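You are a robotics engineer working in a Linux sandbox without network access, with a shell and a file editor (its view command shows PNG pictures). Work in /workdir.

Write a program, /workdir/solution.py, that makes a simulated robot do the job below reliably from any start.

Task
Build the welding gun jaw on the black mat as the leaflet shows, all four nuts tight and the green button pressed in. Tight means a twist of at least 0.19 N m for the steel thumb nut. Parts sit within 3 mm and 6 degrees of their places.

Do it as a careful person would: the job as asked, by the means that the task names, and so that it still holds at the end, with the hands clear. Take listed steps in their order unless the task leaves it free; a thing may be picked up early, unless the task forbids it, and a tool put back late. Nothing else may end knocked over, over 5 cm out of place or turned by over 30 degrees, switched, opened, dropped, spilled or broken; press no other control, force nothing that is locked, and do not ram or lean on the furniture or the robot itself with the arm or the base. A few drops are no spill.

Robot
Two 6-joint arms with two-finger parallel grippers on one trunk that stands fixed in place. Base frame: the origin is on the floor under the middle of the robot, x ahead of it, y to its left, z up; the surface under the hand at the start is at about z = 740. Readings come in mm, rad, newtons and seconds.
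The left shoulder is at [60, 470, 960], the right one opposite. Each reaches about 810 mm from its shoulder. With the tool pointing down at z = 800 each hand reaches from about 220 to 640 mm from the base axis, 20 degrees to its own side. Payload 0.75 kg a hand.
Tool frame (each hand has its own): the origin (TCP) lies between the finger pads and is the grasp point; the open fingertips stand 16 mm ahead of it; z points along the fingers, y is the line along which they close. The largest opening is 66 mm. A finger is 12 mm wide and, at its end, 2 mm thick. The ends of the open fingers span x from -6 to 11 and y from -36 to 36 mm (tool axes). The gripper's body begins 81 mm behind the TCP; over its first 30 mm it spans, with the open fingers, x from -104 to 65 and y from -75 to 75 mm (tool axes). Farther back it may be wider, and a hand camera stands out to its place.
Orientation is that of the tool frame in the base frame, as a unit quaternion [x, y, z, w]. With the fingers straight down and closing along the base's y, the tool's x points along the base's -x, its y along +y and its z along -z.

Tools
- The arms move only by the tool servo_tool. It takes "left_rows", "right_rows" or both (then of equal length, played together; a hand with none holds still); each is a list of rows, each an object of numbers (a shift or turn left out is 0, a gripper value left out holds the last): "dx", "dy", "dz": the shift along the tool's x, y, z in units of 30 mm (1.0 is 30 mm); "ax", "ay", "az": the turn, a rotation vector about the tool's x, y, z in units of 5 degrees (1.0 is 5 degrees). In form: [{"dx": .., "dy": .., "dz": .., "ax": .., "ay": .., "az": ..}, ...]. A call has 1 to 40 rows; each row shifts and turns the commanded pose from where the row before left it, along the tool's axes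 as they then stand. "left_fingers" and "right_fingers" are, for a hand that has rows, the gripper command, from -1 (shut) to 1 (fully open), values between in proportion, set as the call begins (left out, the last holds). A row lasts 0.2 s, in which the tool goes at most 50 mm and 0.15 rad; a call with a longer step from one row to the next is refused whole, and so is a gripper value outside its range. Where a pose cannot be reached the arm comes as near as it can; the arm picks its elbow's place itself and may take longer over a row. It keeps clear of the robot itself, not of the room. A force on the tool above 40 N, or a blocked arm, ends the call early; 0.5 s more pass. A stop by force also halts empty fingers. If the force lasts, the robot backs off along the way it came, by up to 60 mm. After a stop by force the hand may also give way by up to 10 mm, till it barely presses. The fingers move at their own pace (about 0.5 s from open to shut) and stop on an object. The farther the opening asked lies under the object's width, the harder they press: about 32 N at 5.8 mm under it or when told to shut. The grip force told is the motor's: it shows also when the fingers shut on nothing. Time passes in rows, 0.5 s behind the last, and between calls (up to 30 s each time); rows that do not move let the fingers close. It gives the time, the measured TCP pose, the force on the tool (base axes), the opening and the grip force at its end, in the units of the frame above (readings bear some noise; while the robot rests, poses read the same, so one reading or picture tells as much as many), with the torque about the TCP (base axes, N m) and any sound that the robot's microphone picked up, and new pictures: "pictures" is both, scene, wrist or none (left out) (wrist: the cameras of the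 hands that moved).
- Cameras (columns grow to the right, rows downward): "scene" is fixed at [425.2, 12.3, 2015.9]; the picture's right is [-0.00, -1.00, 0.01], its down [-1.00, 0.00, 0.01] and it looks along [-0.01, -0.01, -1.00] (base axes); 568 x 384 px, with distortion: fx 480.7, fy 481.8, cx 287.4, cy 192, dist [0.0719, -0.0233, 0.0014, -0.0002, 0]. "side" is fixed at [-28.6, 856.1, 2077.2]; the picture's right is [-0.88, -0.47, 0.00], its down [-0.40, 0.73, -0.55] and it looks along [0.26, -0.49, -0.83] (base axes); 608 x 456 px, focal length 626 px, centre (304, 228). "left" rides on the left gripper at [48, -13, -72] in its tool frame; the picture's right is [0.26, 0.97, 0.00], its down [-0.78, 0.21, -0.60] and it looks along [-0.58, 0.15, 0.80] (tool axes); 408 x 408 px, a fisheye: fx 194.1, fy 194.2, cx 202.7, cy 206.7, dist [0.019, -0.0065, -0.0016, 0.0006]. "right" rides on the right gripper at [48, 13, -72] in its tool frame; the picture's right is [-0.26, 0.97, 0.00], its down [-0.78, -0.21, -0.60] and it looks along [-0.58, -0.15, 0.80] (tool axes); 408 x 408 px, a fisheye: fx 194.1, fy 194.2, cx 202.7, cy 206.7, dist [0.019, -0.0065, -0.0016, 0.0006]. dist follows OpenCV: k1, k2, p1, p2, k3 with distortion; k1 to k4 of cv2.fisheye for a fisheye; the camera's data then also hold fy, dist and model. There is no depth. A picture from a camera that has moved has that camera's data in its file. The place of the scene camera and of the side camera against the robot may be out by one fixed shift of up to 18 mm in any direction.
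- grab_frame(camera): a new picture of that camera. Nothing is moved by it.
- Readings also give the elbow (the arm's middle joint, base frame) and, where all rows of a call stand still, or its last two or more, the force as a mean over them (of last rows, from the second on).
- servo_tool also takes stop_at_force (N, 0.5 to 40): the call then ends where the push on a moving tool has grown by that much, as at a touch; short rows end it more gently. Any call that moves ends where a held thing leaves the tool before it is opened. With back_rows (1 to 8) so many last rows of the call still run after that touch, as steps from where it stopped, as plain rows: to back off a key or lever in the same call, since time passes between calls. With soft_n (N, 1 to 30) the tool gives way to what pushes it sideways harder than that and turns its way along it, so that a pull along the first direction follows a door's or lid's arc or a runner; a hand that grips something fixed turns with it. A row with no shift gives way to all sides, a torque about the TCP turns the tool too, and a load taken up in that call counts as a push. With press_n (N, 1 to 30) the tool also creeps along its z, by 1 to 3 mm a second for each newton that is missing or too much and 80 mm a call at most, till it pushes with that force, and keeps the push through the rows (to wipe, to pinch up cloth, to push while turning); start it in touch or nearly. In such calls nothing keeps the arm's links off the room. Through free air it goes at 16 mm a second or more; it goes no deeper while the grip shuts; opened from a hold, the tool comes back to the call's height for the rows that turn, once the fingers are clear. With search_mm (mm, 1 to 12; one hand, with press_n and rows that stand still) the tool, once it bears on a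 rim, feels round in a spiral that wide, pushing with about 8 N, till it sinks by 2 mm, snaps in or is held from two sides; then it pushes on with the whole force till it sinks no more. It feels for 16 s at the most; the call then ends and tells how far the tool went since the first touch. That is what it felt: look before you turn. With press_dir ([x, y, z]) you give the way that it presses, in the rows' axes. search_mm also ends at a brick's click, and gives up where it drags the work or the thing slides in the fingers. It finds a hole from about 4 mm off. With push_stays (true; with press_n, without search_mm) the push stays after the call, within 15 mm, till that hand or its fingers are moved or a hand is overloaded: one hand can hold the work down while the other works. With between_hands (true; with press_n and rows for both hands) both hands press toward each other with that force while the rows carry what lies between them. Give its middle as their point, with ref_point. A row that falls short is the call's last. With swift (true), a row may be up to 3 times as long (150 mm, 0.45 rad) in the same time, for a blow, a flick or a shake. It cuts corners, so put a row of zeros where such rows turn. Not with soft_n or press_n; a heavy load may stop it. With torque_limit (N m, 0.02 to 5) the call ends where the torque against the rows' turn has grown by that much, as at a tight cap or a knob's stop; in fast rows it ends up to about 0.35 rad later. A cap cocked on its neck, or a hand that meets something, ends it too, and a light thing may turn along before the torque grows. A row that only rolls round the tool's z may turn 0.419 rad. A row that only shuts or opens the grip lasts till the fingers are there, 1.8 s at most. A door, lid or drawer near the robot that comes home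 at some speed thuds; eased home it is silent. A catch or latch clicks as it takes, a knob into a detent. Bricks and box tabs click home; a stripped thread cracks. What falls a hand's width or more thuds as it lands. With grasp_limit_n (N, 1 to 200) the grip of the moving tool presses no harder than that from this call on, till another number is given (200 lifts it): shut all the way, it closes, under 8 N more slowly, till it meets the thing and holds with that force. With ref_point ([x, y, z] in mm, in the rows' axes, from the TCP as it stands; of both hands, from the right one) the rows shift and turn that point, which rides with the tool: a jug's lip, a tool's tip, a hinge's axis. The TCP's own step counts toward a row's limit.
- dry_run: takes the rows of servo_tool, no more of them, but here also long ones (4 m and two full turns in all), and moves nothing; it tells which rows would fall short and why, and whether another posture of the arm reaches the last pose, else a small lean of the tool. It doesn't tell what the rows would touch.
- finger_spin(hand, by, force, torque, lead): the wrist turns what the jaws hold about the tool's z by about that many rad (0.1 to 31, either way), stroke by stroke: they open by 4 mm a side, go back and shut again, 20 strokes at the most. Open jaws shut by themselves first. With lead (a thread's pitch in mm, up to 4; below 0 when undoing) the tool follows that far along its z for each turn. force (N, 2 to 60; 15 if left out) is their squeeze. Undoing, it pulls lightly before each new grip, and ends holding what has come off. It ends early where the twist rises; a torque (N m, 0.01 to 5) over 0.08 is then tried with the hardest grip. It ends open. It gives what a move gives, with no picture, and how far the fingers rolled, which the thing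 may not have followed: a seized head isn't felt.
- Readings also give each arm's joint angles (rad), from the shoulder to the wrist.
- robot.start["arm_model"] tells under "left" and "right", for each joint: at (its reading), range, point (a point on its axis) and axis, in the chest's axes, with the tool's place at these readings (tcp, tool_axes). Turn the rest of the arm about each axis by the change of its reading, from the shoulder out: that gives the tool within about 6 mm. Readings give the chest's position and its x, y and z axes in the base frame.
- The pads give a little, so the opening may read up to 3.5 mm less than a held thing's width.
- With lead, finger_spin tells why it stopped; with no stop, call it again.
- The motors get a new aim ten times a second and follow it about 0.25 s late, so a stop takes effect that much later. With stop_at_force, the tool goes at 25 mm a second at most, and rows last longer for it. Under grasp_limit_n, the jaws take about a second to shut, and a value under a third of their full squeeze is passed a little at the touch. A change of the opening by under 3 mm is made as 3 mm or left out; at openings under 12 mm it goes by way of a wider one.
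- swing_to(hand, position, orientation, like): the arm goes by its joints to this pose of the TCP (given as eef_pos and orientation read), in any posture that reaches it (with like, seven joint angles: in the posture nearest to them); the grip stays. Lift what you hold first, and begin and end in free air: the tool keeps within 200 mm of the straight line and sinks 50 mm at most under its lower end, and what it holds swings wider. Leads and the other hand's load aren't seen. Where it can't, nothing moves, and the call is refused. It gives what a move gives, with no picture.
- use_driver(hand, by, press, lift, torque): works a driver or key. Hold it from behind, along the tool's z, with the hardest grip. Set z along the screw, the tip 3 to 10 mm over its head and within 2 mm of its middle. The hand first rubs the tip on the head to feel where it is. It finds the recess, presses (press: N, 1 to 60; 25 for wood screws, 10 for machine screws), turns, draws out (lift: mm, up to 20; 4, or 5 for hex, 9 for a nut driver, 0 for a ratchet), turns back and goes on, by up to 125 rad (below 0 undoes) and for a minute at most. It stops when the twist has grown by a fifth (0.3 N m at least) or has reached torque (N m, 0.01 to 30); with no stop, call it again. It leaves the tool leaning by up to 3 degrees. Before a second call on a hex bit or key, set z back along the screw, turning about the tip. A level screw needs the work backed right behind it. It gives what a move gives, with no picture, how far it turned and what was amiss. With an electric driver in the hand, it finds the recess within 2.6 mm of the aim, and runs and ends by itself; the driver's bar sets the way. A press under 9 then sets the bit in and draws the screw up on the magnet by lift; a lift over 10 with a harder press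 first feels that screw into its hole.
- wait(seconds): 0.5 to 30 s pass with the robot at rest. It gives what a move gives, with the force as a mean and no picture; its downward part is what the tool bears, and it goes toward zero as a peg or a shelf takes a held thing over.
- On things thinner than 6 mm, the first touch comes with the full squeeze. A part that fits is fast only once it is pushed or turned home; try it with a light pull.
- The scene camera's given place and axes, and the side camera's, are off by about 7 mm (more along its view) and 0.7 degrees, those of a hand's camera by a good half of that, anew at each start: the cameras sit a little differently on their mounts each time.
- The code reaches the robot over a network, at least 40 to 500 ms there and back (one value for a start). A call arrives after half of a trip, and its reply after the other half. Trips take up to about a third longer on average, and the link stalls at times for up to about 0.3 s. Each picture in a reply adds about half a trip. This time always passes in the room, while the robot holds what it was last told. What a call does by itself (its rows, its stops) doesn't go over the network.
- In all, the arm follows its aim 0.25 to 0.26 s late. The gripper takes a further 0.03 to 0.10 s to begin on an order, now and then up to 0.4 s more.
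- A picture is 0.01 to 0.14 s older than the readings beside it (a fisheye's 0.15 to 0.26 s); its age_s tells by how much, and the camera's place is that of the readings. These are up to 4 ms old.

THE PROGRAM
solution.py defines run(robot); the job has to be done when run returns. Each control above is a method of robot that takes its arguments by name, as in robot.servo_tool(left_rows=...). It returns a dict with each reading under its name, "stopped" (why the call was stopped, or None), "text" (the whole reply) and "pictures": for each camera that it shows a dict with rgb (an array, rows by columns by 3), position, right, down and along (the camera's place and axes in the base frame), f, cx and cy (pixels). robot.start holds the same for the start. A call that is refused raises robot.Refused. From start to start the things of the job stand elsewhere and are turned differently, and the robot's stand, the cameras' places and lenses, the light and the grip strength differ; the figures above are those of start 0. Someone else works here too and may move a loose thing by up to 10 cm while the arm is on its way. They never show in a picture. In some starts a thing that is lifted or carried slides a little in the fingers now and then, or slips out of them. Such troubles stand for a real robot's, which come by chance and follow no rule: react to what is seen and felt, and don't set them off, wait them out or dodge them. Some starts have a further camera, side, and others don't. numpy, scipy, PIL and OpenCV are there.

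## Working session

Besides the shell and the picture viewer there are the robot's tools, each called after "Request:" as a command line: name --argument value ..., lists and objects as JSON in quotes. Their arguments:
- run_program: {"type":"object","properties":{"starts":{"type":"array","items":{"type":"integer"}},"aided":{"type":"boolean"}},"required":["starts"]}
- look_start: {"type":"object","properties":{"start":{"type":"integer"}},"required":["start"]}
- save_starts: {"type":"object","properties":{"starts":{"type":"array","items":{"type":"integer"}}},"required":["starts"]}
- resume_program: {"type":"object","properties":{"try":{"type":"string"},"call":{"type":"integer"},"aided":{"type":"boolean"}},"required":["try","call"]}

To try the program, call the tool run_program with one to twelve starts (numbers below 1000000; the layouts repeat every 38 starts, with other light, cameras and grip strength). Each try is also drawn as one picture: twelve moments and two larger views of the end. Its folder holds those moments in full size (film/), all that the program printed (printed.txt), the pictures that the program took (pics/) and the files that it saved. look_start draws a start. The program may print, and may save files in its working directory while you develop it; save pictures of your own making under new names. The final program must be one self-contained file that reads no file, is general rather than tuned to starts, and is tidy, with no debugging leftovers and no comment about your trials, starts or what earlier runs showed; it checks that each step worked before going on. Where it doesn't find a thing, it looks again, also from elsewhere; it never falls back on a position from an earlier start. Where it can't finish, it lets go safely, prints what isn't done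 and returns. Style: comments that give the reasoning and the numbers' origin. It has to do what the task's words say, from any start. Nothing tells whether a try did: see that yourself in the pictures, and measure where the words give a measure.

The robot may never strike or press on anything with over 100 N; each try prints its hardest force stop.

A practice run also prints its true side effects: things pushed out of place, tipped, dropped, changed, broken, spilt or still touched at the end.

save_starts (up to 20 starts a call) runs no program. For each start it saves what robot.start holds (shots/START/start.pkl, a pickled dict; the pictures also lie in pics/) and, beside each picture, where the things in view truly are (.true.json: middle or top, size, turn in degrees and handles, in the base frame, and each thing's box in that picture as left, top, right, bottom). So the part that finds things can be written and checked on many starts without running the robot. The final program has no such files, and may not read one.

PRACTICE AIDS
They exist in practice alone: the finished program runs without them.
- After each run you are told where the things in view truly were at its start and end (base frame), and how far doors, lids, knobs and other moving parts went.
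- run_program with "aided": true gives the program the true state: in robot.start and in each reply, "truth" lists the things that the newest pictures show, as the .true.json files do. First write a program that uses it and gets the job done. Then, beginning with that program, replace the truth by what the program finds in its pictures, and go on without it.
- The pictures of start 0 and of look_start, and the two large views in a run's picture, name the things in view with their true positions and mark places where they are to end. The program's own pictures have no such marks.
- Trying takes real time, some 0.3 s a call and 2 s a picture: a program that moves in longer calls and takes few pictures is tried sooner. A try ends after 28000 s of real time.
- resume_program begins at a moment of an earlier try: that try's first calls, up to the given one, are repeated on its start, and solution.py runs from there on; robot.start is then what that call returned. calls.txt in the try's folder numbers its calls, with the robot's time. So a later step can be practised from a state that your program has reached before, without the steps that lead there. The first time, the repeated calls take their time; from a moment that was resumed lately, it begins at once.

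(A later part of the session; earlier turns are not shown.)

```bash
cd /workdir; cat src/i_hands.py
```

```text
# ----------------------------------------------------------------------------------------------
# Looking, travelling, picking up and putting down
# ----------------------------------------------------------------------------------------------
def leaning(lean, towards, looks):
    """The tool pointing down with its camera looking along azimuth looks, then leaned towards an azimuth."""
    return rot(np.array([np.sin(towards), -np.cos(towards), 0]) * lean) @ rot(Z * looks) @ DOWN


def azimuth(v):
    return np.arctan2(v[1], v[0])


class Hands:
    def __init__(self, robot):
        self.scene = Finder()
        self.arms = [Arm(robot, self.scene, side) for side in ("left", "right")]
        self.busy = None  # the arm that is over the bench; the other one is parked
        self.lost = []  # (kind, last place) of the parts that have gone astray
        self.misses = {}  # how many searches in a row have failed, by kind
        self.upset = False  # a step has been broken off, and the hand is wherever that happened

    def ground(self, arm):
        return Ground([thing for thing in self.scene.things if thing is not arm.held])

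    def home(self, arm):
        return pose((330, 640 * arm.sign, 1000), DOWN)

    def park(self):
        if self.busy:
            arm = self.busy
            arm.follow(self.ground(arm).route(arm, self.home(arm)), opening=OPEN)
            arm.swing(arm.q)
            self.busy = None

    def travel(self, arm, T, ground=None, **options):
        """Goes to T, or as near above it as is safe."""
        if self.busy is not arm:
            self.park()
        self.busy, ground = arm, ground or self.ground(arm)
        T = arm.within_reach(shifted(T, Z * max(ground.rise(arm, T), 0)))
        return arm.follow(ground.route(arm, T), 32 if arm.held else 45, **options)

    def look(self, arm, unsure=None):
        """Learns from the picture of the arm's last move, or from a new one."""
        if arm.side not in (arm.reply.get("pictures") or {}):
            arm.follow([], picture=True)
        view = self.scene.take(arm, arm.reply["pictures"].pop(arm.side))
        view.steadied = self.scene.steady(view, (arm.held, unsure))
        if thing := arm.held:  # it may have slid along the pads, or swung between them
            pads = pose((PAD_X, 0, TIP_Z - 5))
            swung = [pads @ pose(R=rot(Y * swing * DEG)) @ inverse(pads) @ thing.local
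                     for swing in ((0,) if thing.kind in SMALL else (0, 20, -20, 40, -40, 60, -60))]
            pivots = [carry((T - pads)[:3, 3]) for T in swung]
            self.track(thing, [view], others=[(T, M @ spread((4, 0.3, 4), (0.5, 10, 0.5)) @ M.T) for T, M in zip(swung, pivots)])
        return view

    def glance(self, arm, unsure=None):
        view = self.look(arm, unsure)
        self.scene.drop_views()
        return view

    def track(self, thing, views, least=0.45, others=()):
        """Fits one thing to pictures, and gives the share of its lines found, or 0 if that isn't above least.

        Unless it plainly is where it should be, it is tried with more doubt, and then in others (pose, doubt).
        """
        believed, best = thing.local, (least,)
        doubt = about_middle(thing.kind, believed, thing.wobble(2.5, 4))
        for k, (T, extra) in enumerate([(believed, 0 * doubt), (believed, doubt), *others]):
            thing.local = T
            thing.loosen(extra)
            match = self.scene.fit(views, [thing], least=3)
            thing.loosen(-extra)
            worth = match.share() - 0.15 * (k > 1) if match else 0  # a wide search also finds chance likenesses
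            if worth > best[0]:
                best = (worth, T, extra, match)
                if worth > 0.7:
                    break
        thing.local = believed
        if len(best) == 1:
            return 0
        _, thing.local, extra, match = best
        thing.loosen(extra)
        match.keep()
        return match.share()

    def viewpoint(self, arm, place, turn, back=45, height=60):
        """A pose from which the camera sees a place at a slant between the open fingers, turned so far from the arm's line.

        Close to the robot's platform there is no room to stand back, and the hand goes farther round.
        """
        towards = azimuth(arm.radial(place))
        lean = np.arcsin(np.clip((norm((place - arm.tool.shoulder)[:2]) - back - 550) / HAND, 0, 0.55))
        for looks in towards + turn + np.copysign(35 * DEG, turn) * np.arange(4):
            position = place + height * Z - back * rot(Z * looks)[:, 0]
            if position[0] > 235:
                break
        return pose(position, leaning(lean, towards, looks))

    def round_about(self, place):
        """Five (arm, pose) stations that cover 15 cm round a place."""
        arm = self.nearest_arm(place)
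        places = [place + rot(Z * azimuth(arm.radial(place))) @ (x, y, 0) for x, y in ((-70, -65), (-70, 65), (0, 0), (50, 65), (50, -65))]
        return [(arm, self.viewpoint(arm, place, turn * DEG, 30, 125)) for place, turn in zip(places, (25, -25, 0, -35, 35))]

    def visit(self, stations):
        """Takes views from some (arm, pose) stations."""
        ground = Ground(self.scene.things)
        self.scene.drop_views()
        for arm, T in stations:
            self.travel(arm, T, ground, picture=True, opening=OPEN)
            self.look(arm)
        return self.scene.views

    def nearest_arm(self, place):
        """The busy arm if it reaches well enough."""
        return min(self.arms, key=lambda arm: max(norm((place - arm.tool.shoulder)[:2]), 640) + 10 * (arm is not self.busy) + 0.01 * norm(place - arm.tool.shoulder))

    def look_round(self, thing):
        """Takes views of a thing from two sides."""
        arm, thing.sure = self.nearest_arm(thing.middle), False
        turns = (35 * DEG, -35 * DEG)[::1 if arm.q[5] < 0 else -1]
        return self.visit([(arm, self.viewpoint(arm, thing.middle, turn, 45, 60 if thing.kind in SMALL else 100)) for turn in turns])

    def examine(self, thing):
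        """Makes sure of what a loose thing is and how it lies, and tells whether it is there; if not, it is forgotten."""
        views = self.look_round(thing)
        if thing.kind in SMALL:
            found = self.scene.confirm(thing) or not thing.doubtful and self.track(thing, views, 0.72)
        else:
            if thing.kind is CYLINDER:
                self.scene.turn_about(thing)
            found = self.track(thing, views, 0.55)
        self.scene.drop_views()
        thing.sure = True
        if not found and thing.doubtful:
            self.scene.vacant.append(thing.middle)
            self.scene.forget(thing)
        elif not found:
            self.lose(thing)
        return found

    def stations(self, arm, again=False):
        """Rows of views that cover the bench: some looking ahead, and one back towards the robot.

        A second round stands between the places of the first and also looks farther out.
        """
        ys = np.array((620, 480, 340, 200, 60) if arm.sign > 0 else (-400, -240, -80)) - 70 * again
        rows = ((410, 0, 28), (520, 22, 28), (600, 35, 20), (350, 0, None)) if again else ((370, 0, 28), (540, 22, 28), (330, 0, None))
        for row, (x, lean, turn) in enumerate(rows):
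            for i, y in enumerate(ys[::(-1) ** row]):
                towards = azimuth(arm.radial(np.array([x, y, 0])))
                looks = (-1) ** (i + again) * turn * DEG if turn else towards - arm.sign * (150 - 45 * (i % 2)) * DEG
                yield arm.within_reach(pose((x, y, 885), leaning(lean * DEG, towards, looks)))

    def search(self, kind, near=None):
        """Looks for one more thing of a kind: round where it last was, closely at what is unexplained, and all over the bench."""
        scene, misses = self.scene, self.misses.get(kind, 0)
        real = lambda: sum(not thing.doubtful for thing in scene.all(kind))
        known = real()
        if misses or near is not None:
            scene.vacant = []
        rounds = [[] if near is None else self.round_about(near)]
        rounds += [[(arm, shifted(T, (-20 * misses, 25 * misses, 0))) for arm in self.arms for T in self.stations(arm, again)] for again in (True, False)]
        for k, stations in enumerate(rounds * (misses < 3)):
            if stations:
                relief = Relief(self.visit(stations))
                scene.find_small(relief) if kind in SMALL else scene.find_large(kind, relief, scene.views)
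                scene.drop_views()
            if k == 1:  # a small part hardly stands out of the bright arms
                scene.unknown[6:6] = [apply(thing.T, (x, 0, 30)) for thing in scene.all(STRAIGHT, HOOKED) if not thing.built
                                      for x in ((0, 30, 60, 90, 120) if thing.kind is STRAIGHT else (-60, -30, 0, 25))]
            for _ in range((8, 20, 8)[k] * (kind in SMALL)):
                scene.unknown = scene.unexplained(scene.unknown)
                doubtful = [thing for thing in scene.all(*SMALL) if thing.doubtful]
                if real() > known or not (doubtful or scene.unknown):
                    break
                if not doubtful:
                    place = scene.unknown.pop(0)
                    doubtful = [scene.put(kind, kind.resting(np.eye(3), *place[:2], place[2] - 8), scene.LOOSE)]
                    doubtful[0].doubtful = True
                self.examine(doubtful[0])
            if real() > known:
                self.misses[kind] = 0
                return
        self.misses[kind], scene.phantoms = misses + 1, []
        raise Trouble(f"the {kind.name} was not found")

    def take_stock(self):
        """Makes sure that every part is known before any is touched, since the hands can only keep clear of those."""
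        scene = self.scene
        for thing in scene.all(*SMALL):
            if thing.doubtful:
                self.examine(thing)
        self.lost = [(kind, None) for kind in scene.lacking((*MOVABLE, TRAY))]
        return True

    def lose(self, thing):
        self.scene.drop_views()
        self.scene.forget(thing)
        self.lost.append((thing.kind, np.r_[thing.middle[:2], TABLE + 15]))

    def close_on(self, thing, leg):
        """Closes the fingers on a thing as a leg of a plan says."""
        arm, start = leg["arm"], leg["start"]
        grip = inverse(leg["seen at"]) @ start["tool"]
        arm.tried.append(start["tool"])
        self.travel(arm, thing.T @ grip, picture=True, opening=start["opening"])
        seen = self.track(thing, [self.look(arm, thing)], 0.5)
        self.scene.drop_views()
        if not seen or norm(thing.T[:3, 3] - leg["seen at"][:3, 3]) > 8:
            raise Trouble(f"the {thing.kind.name} has moved")
        arm.follow(arm.line(shifted(thing.T @ grip, 10 * along_pads(thing.T @ grip)), thing.T @ grip), 12, picture=True, free=False)
        self.glance(arm)
        miss = lambda: gap(arm.T, thing.T @ grip)[:3] @ arm.T[:3, :3]
        if (abs(miss()) > (1.5, 2.5, 1.0)).any():
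            arm.follow(arm.line(thing.T @ grip), 12, free=False)
        if (abs(miss()) > (5, 7, 5)).any():
            raise Trouble(f"the hand does not get at the {thing.kind.name}")
        arm.servo([{}] * 3, opening=0)
        thing.missed += arm.width < 3
        if thing.missed > 1 and thing.kind in SMALL:
            self.scene.phantoms.append((thing.kind, thing.middle))
            self.lose(thing)
        if not -3.5 < arm.width - leg["width"] < 2.5:
            raise Trouble(f"the fingers shut to {arm.width:.0f} mm on the {thing.kind.name}")

    def take_hold(self, arm, thing):
        """The pads have centred the thing and squared it to themselves; the rest of its pose stays as seen."""
        arm.held, arm.held_width, arm.tool.payload, thing.sure = thing, arm.width, thing.kind.mass, False
        arm.source = dict(part=thing.T, tool=arm.T, rise=1.0, opening=arm.width + 10)
        thing.hang_on(arm.tool)
        thing.loosen(about_middle(thing.kind, thing.local, spread((0.5, 3, 0.5), (3, 1, 3))))
        R, point = thing.local[:3, :3], np.array([PAD_X, 0, TIP_Z - 5])
        if thing.kind.profile:
            centre = thing.local[:3, 3] + R[:, 2] * (R[:, 2] @ (point - thing.local[:3, 3]))
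            square = [R[:, 2]]
        else:
            place = min((thing.local @ place for place, *_ in thing.kind.grips), key=lambda T: norm(T[:3, 3] - point) - 200 * abs(T[1, 1]))
            centre, square = place[:3, 3], [place[:3, 0], place[:3, 2]]
        J = np.zeros((1 + len(square), len(self.scene.P)))
        J[:, thing.slot] = [carry(centre - thing.local[:3, 3])[1]] + [np.r_[0, 0, 0, np.cross(axis, Y)] for axis in square]
        self.scene.observe(J, -np.r_[centre[1], np.array(square)[:, 1]], np.r_[0.3, [0.7 * DEG] * len(square)])

    def held_grip(self, arm):
        """The grip as it has turned out, in the form that the planner takes."""
        thing = arm.held
        if thing.kind.profile:
            side = thing.local[1, :3]
            thing.local = thing.local @ flat_pose(0, 0, 0, np.arctan2(-side[0], side[1]))
        return dict(T=inverse(thing.local)[None], width=np.array([arm.width + 1]), cost=np.zeros(1))

    def let_go(self, arm, opening, parent=None):
        thing, arm.held, arm.tool.payload = arm.held, None, 0.0
        thing.hang_on(parent)
        arm.servo([{}] * 3, opening=opening)
        arm.droop[:] = 0
        return thing

    def lift(self, arm, height):
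        """Raises the hand. A part that is too heavy so far out is first drawn nearer along the bench, the freest way."""
        T, ways = arm.T, []
        excess = lambda shift: arm.tool.strain(shifted(T, shift), arm.tool.payload) - HEAVY - 0.3
        if arm.held and excess(0 * Z) > 0:
            ground, cloud = self.ground(arm), arm.held.cloud[::3]
            for turn in (0, 25, -25, 50, -50):
                shifts = np.outer(-5 * np.arange(1, 30), rot(Z * turn * DEG) @ arm.radial(T[:3, 3]))
                shifts = shifts[:1 + sum(excess(shift) > 0 for shift in shifts)]
                hits = sum((ground.under(cloud + shift, 3) > cloud[:, 2] + 5).sum() for shift in shifts)
                ways.append((hits + len(shifts), shifts[-1]))
            arm.follow(arm.line(shifted(T, min(ways, key=lambda way: way[0])[1] + 2 * Z)), 8, free=False)
        arm.follow(arm.line(shifted(arm.T, height * Z)), 15, picture=True, free=False)
        self.glance(arm)

    def bring(self, arm, stops):
        """Takes the held part to above one of stops and gives the leg's end, or None if it can't be put there as it is held.

        A grip never turns out quite as planned, and the part may swing on the way.
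        """
        thing = arm.held
        for _ in range(3):
            leg = Planner(self.scene, self.arms, thing).plan(stops, (), self.held_grip(arm), [arm], 4)
            if not leg:
                break
            grip = thing.local
            self.travel(arm, leg["end"]["tool"], picture=True)
            seen = thing in self.glance(arm).used or thing.kind in SMALL  # a small one may hardly show against the fingers
            if seen and norm(gap(grip, thing.local)[3:]) < 6 * DEG:
                return leg["end"]
        return None

    def put_down(self, arm, end):
        thing = arm.held
        target = end["part"] @ inverse(thing.local)
        try:
            arm.follow(arm.line(shifted(target, (6 + end["rise"]) * Z), shifted(target, (end["rise"] - 0.5) * Z)), 10, free=False)
        except Trouble:  # it has met something or slipped out, and is best left there
            self.lose(self.let_go(arm, end["opening"]))
            raise
        self.let_go(arm, end["opening"])
        thing.reset(end["part"], about_middle(thing.kind, end["part"], RESTING + spread((2, 2, 0.5), (0, 0, 3))))
        arm.follow(arm.line(shifted(arm.T, 25 * along_pads(arm.T))), 15, free=False)

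    def set_aside(self, arm):
        """Lays the held part on a free spot. If it hangs too askew for that, it goes back to where it came from."""
        thing = arm.held
        end = self.bring(arm, Planner(self.scene, self.arms, thing).spots(thing.middle))
        if not end:
            end = arm.source
            self.travel(arm, end["tool"])
            thing.local = inverse(end["tool"]) @ end["part"]  # the bench levels it again
        self.put_down(arm, end)

    def recover(self):
        """After a mishap: gets the busy hand up and empty."""
        arm = self.busy
        self.scene.drop_views()
        if arm is None:
            return
        arm.servo([{}] * 2)
        arm.aim = None
        if arm.emptied:
            self.lose(self.let_go(arm, OPEN / 2))
        elif not arm.held:
            arm.servo([{}] * 3, opening=arm.width + 8)
        try:
            self.lift(arm, max(self.ground(arm).rise(arm, arm.T), 40))
        except Trouble:  # what does not come up stays behind
            if arm.held:
                self.lose(self.let_go(arm, arm.width + 10))
            raise
        if arm.held:
            self.set_aside(arm)

    def persist(self, step, *arguments, patience=8):
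        """Repeats a step until it says that it is done, clearing up after each mishap."""
        mishaps = []
        for _ in range(3 * patience):
            try:
                if self.upset:
                    self.recover()
                self.upset = False
                while self.lost:
                    kind, near = self.lost.pop()
                    if self.scene.lacking([kind]):
                        self.search(kind, near)
                if step(*arguments):
                    return
            except Trouble as trouble:
                self.upset = True
                mishaps.append(str(trouble))
                if len(mishaps) >= patience:
                    break
        raise Trouble("; ".join(dict.fromkeys(mishaps)) or "the step came to no end")
```

```bash
cd /workdir; cat src/h_planner.py; cat src/f_eyes.py
```

```text
# ----------------------------------------------------------------------------------------------
# Planning: where the gripper has room, how to hold a part, and how to get it from here to there
# ----------------------------------------------------------------------------------------------
def draw_heights(heights, corner, shape, T):
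    """Raises a map of 1 mm cells to the upper side of a shape."""
    for piece in shape.pieces:
        if piece.planes is not None:
            cloud = apply(T, np.vstack([piece.skin[:, :3], piece.creases[:, :3], getattr(piece, "corners", piece.skin[:, :3])]))
            low, high = (np.clip(np.rint(end[:2] - corner).astype(int) + pad, 0, heights.shape) for end, pad in ((cloud.min(0), -5), (cloud.max(0), 6)))
            x, y = np.ogrid[low[0]:high[0], low[1]:high[1]]
            top, bottom = np.inf, -np.inf
            for plane in piece.planes:
                n = T[:3, :3] @ plane[:3]
                level = (plane[3] + n @ T[:3, 3] - n[0] * (x + corner[0]) - n[1] * (y + corner[1])) / (n[2] if abs(n[2]) > 1e-4 else 1e-4)
                top, bottom = (np.minimum(top, level), bottom) if n[2] > -1e-4 else (top, np.maximum(bottom, level))
            cells = heights[low[0]:high[0], low[1]:high[1]]
            np.maximum(cells, np.where(top > bottom, top, 0), out=cells)


class Ground:
    """The height of everything on the bench. Hands come and go straight up and down, so this is all that they can meet."""
    CORNER, SIZE = np.array([100.0, -750]), (850, 1550)

    def __init__(self, things):
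        self.heights = np.full(self.SIZE, TABLE, np.float32)
        for shape, T in [(PLATFORM, np.eye(4))] + [(thing.shape, thing.T) for thing in things]:
            draw_heights(self.heights, self.CORNER, shape, T)
        self.grown = {0: self.heights}

    @classmethod
    def cells(cls, points):
        return np.clip(np.rint(points[:, :2] - cls.CORNER).astype(np.int32), 0, np.int32(cls.SIZE) - 1)

    def under(self, points, margin):
        """The greatest height within margin (mm) of each point."""
        if margin not in self.grown:
            self.grown[margin] = cv2.dilate(self.heights, cv2.getStructuringElement(cv2.MORPH_ELLIPSE if margin < 9 else cv2.MORPH_RECT, (2 * margin + 1,) * 2))
        return self.grown[margin][tuple(self.cells(points).T)]

    def wants(self, arm, T, openings):
        """The gripper's points at T, and how much higher each would have to be to clear the ground."""
        blade = FINGERS[1].cloud[FINGERS[1].cloud[:, 2] > -25]
        blades = apply(T, np.vstack([(blade + Y * opening / 2) * (1, side, 1) for opening in openings for side in (1, -1)]))
        rest = np.vstack([apply(U, shape.cloud) for shape, U in arm.pieces(max(openings))])
        rest = apply(T, rest[rest[:, 2] <= -25])
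        # The blades are placed by sight to a millimetre or two; the rest of the gripper is known less well.
        points = np.vstack([blades, rest])
        return points, np.maximum(np.r_[self.under(blades, 2) + 0.8, self.under(rest, 7) + 5] - points[:, 2], arm.barred(T, points))

    def rise(self, arm, T):
        """How much higher than T the hand, with what it holds, has to be to travel safely."""
        points = apply(T, np.vstack([apply(U, shape.cloud[::3]) for shape, U in arm.pieces(OPEN) + arm.pieces(OPEN / 3)[:2]]))
        wanted = np.maximum(self.under(points, 13) + 18 - points[:, 2], arm.barred(T, points) + 5)
        if arm.held:  # it may swing between the pads; this allows for 20 degrees
            points = apply(T @ arm.held.local, arm.held.shape.cloud[::2])
            wanted = np.r_[wanted, self.under(points, 13) + 14 + 0.35 * norm(points - T[:3, 3]) - points[:, 2]]
        return wanted.max()

    def route(self, arm, T):
        """Joint readings that take the hand up, across by its joints, and down to T."""
        lifts = np.maximum([self.rise(arm, U) for U in (arm.T, T)], 0.0)
        if arm.held and norm((T - arm.T)[:2, 3]) > 60:  # a load is carried above the tallest thing, known or not
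            lifts = np.maximum(lifts, [TABLE + 85 - apply(U @ arm.held.local, arm.held.shape.cloud)[:, 2].min() for U in (arm.T, T)])
        for _ in range(12):
            ends = [arm.within_reach(shifted(U, Z * lift)) for U, lift in zip((arm.T, T), lifts)]
            first, last = (arm.tool.readings_for(end) for end in ends)
            shares = np.linspace(0, 1, int((abs(last - first) * (2, 2, 2, 1, 1, 1)).max() / 0.125) + 2)
            across = first + shares[:, None] * (last - first)
            wanted = max(self.rise(arm, arm.tool.truly(q)) for q in across)
            if wanted < 3:
                down = [arm.tool.readings_for(arm.within_reach(shifted(T, Z * lift))) for lift in np.linspace(lifts[1], 0, int(lifts[1] / 25) + 2)]
                return arm.line(ends[0], step=25) + list(across[1:]) + down[1:]
            heights = np.array([end[2, 3] for end in ends])
            lifts += np.maximum(heights.min() + min(wanted, 40) + 3 - heights, 0)
        raise Trouble("no way is clear for the hand")


def grips_of(kind):
    """Every way to hold a kind of thing: the tool's pose in the thing's frame, the width, and a cost."""
    pinches = kind.grips
    if kind.profile:
        z0, z1, width = max(kind.profile, key=lambda step: step[2])
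        heights = [(z1 - 8, 0), ((z0 + z1) / 2, 0.06), (z1 - 3.5, 0.3)] if z1 - z0 > 15 else [((z0 + z1) / 2, 0)]
        # Beside a wall or at the end of the reach, the pads may only get at the very end of a part.
        pinches = [pinch(Z * z, width, cost) for z, cost in heights + [(z0 - 1, 1), (z1 + 1, 1)] * (z1 - z0 > 10)]

    def sound(T, width):
        """Whether 3 mm of a turned part's flank lie between the pads, or the fingers are clear of another part's other pieces."""
        if kind.profile:
            x, _, z = apply(inverse(T), np.outer(np.arange(z0 + 0.25, z1, 0.5), Z)).T
            return np.sum((z < TIP_Z - 0.5) & (abs(x - PAD_X) < 5 + 0.2 * (TIP_Z - z))) >= 5
        return not kind.shape.sunk(apply(T, np.vstack([FINGERS[s].cloud[::2] + s * Y * (width / 2 + 2) for s in (1, -1)])), -1.2).any()

    found = []
    for place, width, cost in pinches:
        for lean in np.arange(-180, 180, 7.5) if kind.profile else np.arange(-52.5, 53, 7.5):
            for turn in (0,) if kind.profile else (0, np.pi):
                for depth in (9, 6.5, 4, 2, 0.7)[::1 + (cost >= 1)]:  # how far the fingertips reach past the point
                    T = place @ pose(R=rot(Y * lean * DEG) @ DOWN @ rot(Z * turn)) @ pose((-PAD_X, 0, depth - TIP_Z))
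                    if sound(T, width):
                        found.append((T, width, cost + 0.25 * (1 - depth / 9) ** 2 + 0.2 * (depth < 1)))
    return dict(zip(("T", "width", "cost"), map(np.array, zip(*found))))


def along_pads(T):
    """The way up from a grip along the pads' faces; it is plumb unless the closing axis slopes."""
    return unit(Z - T[2, 1] * T[:3, 1])


def look_alikes(kind, T):
    """The poses in which a thing takes up the same room as at T, including any flipped over."""
    if not kind.profile:
        return np.array([T, T @ flat_pose(0, 0, 0, np.pi)] if kind.two_faced else [T])
    axis = T[:3, 2]
    if abs(axis[2]) < 0.95:  # a lying part is taken with the fingers level, or nearly
        side = unit(np.cross(Z, axis))
        T, turns = pose(T[:3, 3], np.c_[np.cross(side, axis), side, axis]), np.add.outer((0, 180), (0, 12, -12, 24, -24)).ravel()
    else:
        turns = range(0, 360, 15)
    flips = [np.eye(4), pose(Z * kind.height, rot(Y * np.pi))][:1 + kind.two_faced]
    return np.array([T @ flip @ flat_pose(0, 0, 0, turn * DEG) for flip in flips for turn in turns])


class Stop:
    """One pose of a part on its way, with the cost of each grip there.

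    lift: how far the part has to move straight up or down here. drop: how far above it may be let go.
    fussy: the part is to be fitted here, which wants a firm grip and an upright tool.
    """

    def __init__(self, kind, T, lift=30, drop=0, fussy=False, cost=0.0):
        self.T, self.poses, self.lift, self.drop, self.fussy, self.cost = T, look_alikes(kind, T), lift, drop, fussy, cost
        self.mass = kind.mass

    def rate(self, arms, grips, grace=0):
        """Costs by arm, grip and look-alike, from the joints' ranges alone; grace (mm and degrees) eases the limits."""
        self.arms, self.grips, self.grace, self.checked = arms, grips, grace, {}
        self.tools = self.poses @ grips["T"][:, None]
        lifted = self.tools + np.outer(np.r_[Z * self.lift, 0], (0, 0, 0, 1))
        lean = np.arccos(np.clip(-self.tools[..., 2, 2], -1, 1))
        costs = []
        for arm in arms:
            slack = np.minimum(arm.tool.slack(self.tools), arm.tool.slack(lifted))
            cost = self.cost + (1.5 if self.fussy else 0.25) * (lean / (45 * DEG)) ** 2 + 0.3 * np.exp(-np.maximum(slack, 0) / (7 * DEG))
            cost += 0.02 * abs(arm.tool.solve(self.tools)[..., 5])
            cost += (0.8 if self.fussy else 0.4) * np.maximum(arm.tool.strain(self.tools, self.mass) - HEAVY, 0)
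            for T in arm.tried:  # what has failed once is better done from another side, by 25 degrees or more
                cosine = ((self.tools[..., :3, :3] * T[:3, :3]).sum((-2, -1)) - 1) / 2
                cost += 0.6 * (norm(self.tools[..., :3, 3] - T[:3, 3]) < 40) * np.exp(10 * (cosine - 1))
            cost[self.fussy & (grips["cost"] >= 1)] = np.inf
            costs.append(np.where((slack > (1.5 - grace) * DEG) & (lean < (56 + 2 * grace) * DEG), cost, np.inf))
        self.costs = np.array(costs)
        self.best = self.costs.min(-1)

    def check(self, a, g, judge):
        """Finds the best look-alike for which arm a with grip g truly has room."""
        if (a, g) in self.checked:
            return False
        best = (np.inf, None)
        for k in np.argsort(self.costs[a, g]):
            if self.costs[a, g, k] >= best[0]:
                break
            extra, choice = judge(self.arms[a], self.tools[g, k], self.grips["width"][g], self.drop + self.grace)
            if self.costs[a, g, k] + extra < best[0]:
                best = (self.costs[a, g, k] + extra, dict(choice, tool=self.tools[g, k], part=self.poses[k], twin=inverse(self.T) @ self.poses[k]))
        self.best[a, g], self.checked[a, g] = best
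        return True


class Planner:
    """Plans for one part in the scene as it now is."""
    GRIPS = {}

    def __init__(self, scene, arms, thing, stuck=()):
        """stuck: what has to count as fixed, besides the large things and the work."""
        self.scene, self.arms, self.thing, self.kind = scene, arms, thing, thing.kind
        others = [other for other in scene.things if other is not thing and other not in stuck]
        self.loose = [other for other in others if other.kind in SMALL and not other.built]
        self.ground, self.fixed = Ground([*others, *stuck]), Ground([*(other for other in others if other not in self.loose), *stuck])

    @classmethod
    def grips(cls, kind):
        if kind not in cls.GRIPS:
            cls.GRIPS[kind] = grips_of(kind)
        return cls.GRIPS[kind]

    def judge(self, arm, T, width, drop):
        """The cost of the gripper's surroundings at T, with the opening, the rise and the small parts to clear away first."""
        best = (np.inf, {})
        for cost, opening in ((0, min(width + 16, OPEN)), (0.15, width + 7)):
            if self.fixed.wants(arm, T, (width, opening))[1].max() <= drop:
                points, wanted = self.ground.wants(arm, T, (width, opening))
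                hits = points[wanted > drop, :2]
                blockers = {min(self.loose, key=lambda other: norm(other.middle[:2] - hit) - other.shape.radius) for hit in hits[::1 + len(hits) // 8]}
                rise = float(np.clip(wanted.max(), 0, drop))
                cost += 1.5 * len(blockers) + 0.025 * rise
                if cost < best[0]:
                    best = (cost, dict(opening=opening, rise=rise, blockers=blockers))
                if best[0] < 0.15:
                    break
        return best

    def riders(self, T):
        """The loose small parts that are on, in or under the way of this part at pose T."""
        heights = np.zeros(Ground.SIZE, np.float32)
        draw_heights(heights, Ground.CORNER, self.kind.shape, T)
        cloud = apply(T, self.kind.shape.cloud)
        found = []
        for other in self.loose:
            covered = heights[tuple(Ground.cells(other.cloud).T)] > 0
            beneath = cloud[norm(cloud[:, :2] - other.middle[:2]) < other.shape.radius + 3, 2].min(initial=np.inf)
            if covered.mean() > 0.1 and other.cloud[:, 2].max() > beneath - 2:
                found.append(other)
        return found

    def can_lift(self, grace):
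        return self.plan([Stop(self.kind, self.thing.T)], grace=grace) is not None

    def spots(self, near):
        """Stops on the bench not far from near: for each way to lie, the best for each arm and for a change of arms.

        A small part goes on bare wood, where it shows well. If room is short, a large one may lie partly on the mat or jut over the edge.
        """
        kind, small = self.kind, self.kind in SMALL
        bench = cv2.fillConvexPoly(np.zeros(Ground.SIZE, np.uint8), np.rint(self.scene.bench[:, 1::-1] - Ground.CORNER[::-1]).astype(np.int32), 1)
        heights = np.maximum(self.ground.heights, Ground(self.scene.ghosts * small).heights)
        inland, wood, level = (cv2.distanceTransform(np.uint8(area), cv2.DIST_L2, 5) for area in (bench, heights < TABLE + 0.5, heights < TABLE + 3))
        wood = np.minimum(wood, inland)
        room = wood if small else level
        cells = np.argwhere((np.minimum(room, inland - 20 * (not small)) > 26)[::10, ::10]) * 10
        places = cells + Ground.CORNER
        reach = np.array([norm(places - arm.tool.shoulder[:2]) for arm in self.arms])
        awkward = np.maximum(reach - 540, 0) + 2 * np.maximum(340 - reach, 0) + np.maximum(290 - places[:, 0], 0)
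        roomy = np.minimum(wood[tuple(cells.T)], 75) - 0.08 * norm(places - near[:2])
        # The cylinder is laid on its foot, or on the side that it lies on or the next.
        rests = [R for k, R in enumerate(kind.rests) if k == 0 or R[2] @ self.thing.T[2, :3] > 0.9 or self.thing.T[2, 2] < -0.9] if kind is CYLINDER else kind.rests[:3]
        stops = []
        for R in rests:
            upright = kind.profile and abs(R[2, 2]) > 0.99
            for yaw in (0,) if upright else np.arange(0, 180 if kind.two_faced else 360, 22.5) * DEG:
                T = kind.resting(rot(Z * yaw) @ R, 0, 0, TABLE)
                T = shifted(T, -apply(T, kind.centre) * (1, 1, 0))
                outline = apply(T, kind.shape.cloud[::1 + len(kind.shape.cloud) // 150])[:, :2]
                under = tuple(np.moveaxis(Ground.cells((places[:, None] + outline).reshape(-1, 2)).reshape(len(places), -1, 2), -1, 0))
                clear = room[under].min(1)
                worth = np.where(clear > 12, roomy + np.minimum(clear, 30) - 40 * (wood[under] == 0).mean(1), -np.inf)
                for best in {np.argmax(worth - cost) for cost in (*awkward, awkward.max(0))}:
                    if clear[best] > 12:
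                        lies = self.ground.under(places[best] + outline, 0).max() - TABLE
                        stops.append(Stop(kind, shifted(T, np.r_[places[best], lies]), cost=0.002 * (105 - worth[best])))
        return stops

    def plan(self, goals, between=(), grips=None, arms=None, grace=0):
        """The first leg (arm, grip, start, end, cost of all legs) of the cheapest way to one of goals, or None.

        Only the stops on the way that looks cheapest are checked for room, until one holds.
        """
        held, arms, grips = grips is not None, arms or self.arms, grips or self.grips(self.kind)
        stops = [Stop(self.kind, self.thing.T)] + list(goals) + list(between)
        for stop in stops:
            stop.rate(arms, grips, grace)
        if held:
            stops[0].best[:], stops[0].checked = 0, dict.fromkeys(np.ndindex(stops[0].best.shape), {})
        while True:
            table = np.array([stop.best.ravel() for stop in stops])
            spent, ways = np.r_[0, np.full(len(stops) - 1, np.inf)], [[] for _ in stops]
            for _ in range(4):
                sources = (spent[:, None] + table).argmin(0)
                totals = (spent[:, None] + table).min(0) + np.tile(grips["cost"], len(arms)) + 1 + table
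                better = [(k, totals[k].argmin()) for k in range(1, len(stops)) if totals[k].min() < spent[k] - 1e-9]
                for k, total, way in [(k, totals[k, c], ways[sources[c]] + [(sources[c], k, *divmod(c, len(grips["cost"])))]) for k, c in better]:
                    spent[k], ways[k] = total, way
            goal = 1 + spent[1:1 + len(goals)].argmin() if goals else 0
            if not ways[goal]:
                return None
            if not any(stops[k].check(a, g, self.judge) for *ends, a, g in ways[goal] for k in ends):
                _, end, a, g = ways[goal][0]
                return {"arm": arms[a], "width": grips["width"][g], "seen at": stops[0].T, "start": stops[0].checked[a, g],
                        "stop": stops[end], "end": stops[end].checked[a, g], "cost": spent[goal]}


# ----------------------------------------------------------------------------------------------
# Following known things in the hand cameras' pictures
# ----------------------------------------------------------------------------------------------
RESTING = spread((0, 0, 0.3), (0.15, 0.15, 0))  # what is open about the height and lean of a thing on a level top
FINGER_KINDS = {side: Kind("finger", shape.pieces) for side, shape in FINGERS.items()}


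class Scene(Belief):
    def __init__(self):
        super().__init__()
        self.things, self.views = [], []

    def put(self, kind, T, covariance, parent=None):
        self.things.append(Thing(self, kind, T, covariance, parent))
        return self.things[-1]

    def forget(self, thing):
        self.things.remove(thing)
        self.remove(thing)

    def all(self, *kinds):
        return [thing for thing in self.things if thing.kind in kinds]

    def one(self, kind):
        return next(iter(self.all(kind)), None)

    def take(self, arm, picture):
        """Makes a view of a picture from this arm's camera at its present pose."""
        view = View(picture)
        view.arm, view.q, view.width, view.frame = arm, arm.q, arm.width, self.snapshot(arm.camera)
        self.screen(view)
        self.views.append(view)
        return view

    def screen(self, view):
        back = inverse(view.arm.camera.local)
        view.screens = [(shape, back @ T, 0.8) for shape, T in view.arm.pieces(view.width)[:3]]

    def drop_views(self):
        """Pictures hold only until something is moved."""
        while self.views:
            self.remove(self.views.pop().frame)

    def sightings(self, view, things, farthest=430, least=6):
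        """(view, thing, lines) for those of things that show enough in a view."""
        things = [t for t in things if norm(t.middle - view.eye) < farthest + t.shape.radius]
        tables = [view.lines_of(t.shape, t.T) for t in things]
        tables = [some(lines, norm(lines["points"] - view.eye) < farthest) for lines in tables]
        if not tables:
            return []
        others = [(t.shape, t.T) for t in self.things if t.kind is not MAT]
        seen = view.sees(np.vstack([lines["points"] for lines in tables]), others)
        parts = np.split(seen, np.cumsum([len(lines["points"]) for lines in tables])[:-1])
        return [(view, t, some(lines, ok)) for t, lines, ok in zip(things, tables, parts) if ok.sum() >= least]

    def fit(self, views, things, width=1.0, **limits):
        """The best match of things to views, or None if none of them shows."""
        sightings = [s for view in views for s in self.sightings(view, [t for t in things if t not in view.used], **limits)]
        if not sightings:
            return None
        match = Match(self, sightings)
        match.search(width)
        return match.refine()

    def calibrate(self, views):
        """Finds a camera's true place on its hand from the fingers' outlines in its pictures."""
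        arm = views[0].arm
        for attempt in range(3):
            fingers, sightings = [], []
            for view in views:
                view.screens = []
                pair = [Thing(self, FINGER_KINDS[s], inverse(arm.camera.local) @ pose((0, s * view.width / 2, 0)), np.zeros((6, 6)), view.frame)
                        for s in (1, -1)]
                for finger in pair:
                    # The finger is exactly known on the tool, so against the camera it has the mount's error.
                    against = arm.tool.slopes_against(arm.camera)
                    lever = arm.tool.T[:3, :3] @ (arm.camera.local @ finger.local)[:3, 3]
                    self.replace(finger, both(arm.camera.T[:3, :3].T) @ carry(lever) @ against)
                    lines = view.lines_of(finger.shape, finger.T)
                    axes = (view.T @ inverse(arm.camera.local))[:3, :3]
                    outward, height = lines["outward"] @ axes, apply(inverse(finger.T), lines["points"])[:, 2]
                    # Only the blade's and the knuckle's outlines stand against the bench.
                    clear = lines["outline"] & ((lines["piece"] == 0) & (height > -30) | (lines["piece"] == 1) & (outward[:, [0, 2]] > 0).all(1))
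                    clear[clear] = view.sees(lines["points"][clear], [(f.shape, f.T) for f in pair])
                    sightings.append((view, finger, some(lines, clear)))
                fingers += pair
            match = Match(self, sightings)
            match.search(1.0 + 0.2 * attempt)
            good = match.refine((2.5, 2, 1.5, 1, 0.8, 0.6)).share() > 0.62
            if good:
                match.keep()
                arm.camera.prior = self.P[arm.camera.slot, arm.camera.slot].copy()
            for finger in fingers:
                self.remove(finger)
            for view in views:
                self.screen(view)
                view.used -= set(fingers)
            if good:
                return match.share()
        return 0

    def steady(self, view, leave_out=()):
        """Corrects a view's pose (and with it the arm's) by the things that are known for sure."""
        things = [t for t in self.things if t.sure and t not in leave_out]
        for width in (1.0, 1.6):
            match = self.fit([view], things, width)
            if match is None:
                return False
            # A thing that has been moved, or is mostly hidden by something unknown, has to stay out of it.
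            agreeing = [s for s in match.sightings if match.share(s[1]) > 0.35]
            if match.share() > 0.4 and agreeing:
                if len(agreeing) < len(match.sightings):
                    steps = [step for step, s in zip(match.steps.reshape(-1, 6), match.sightings) if match.share(s[1]) > 0.35]
                    match = Match(self, agreeing)
                    match.steps = np.concatenate(steps)
                    match.lay()
                    match.refine((0.8, 0.6))
                match.keep()
                return match
        return False
```

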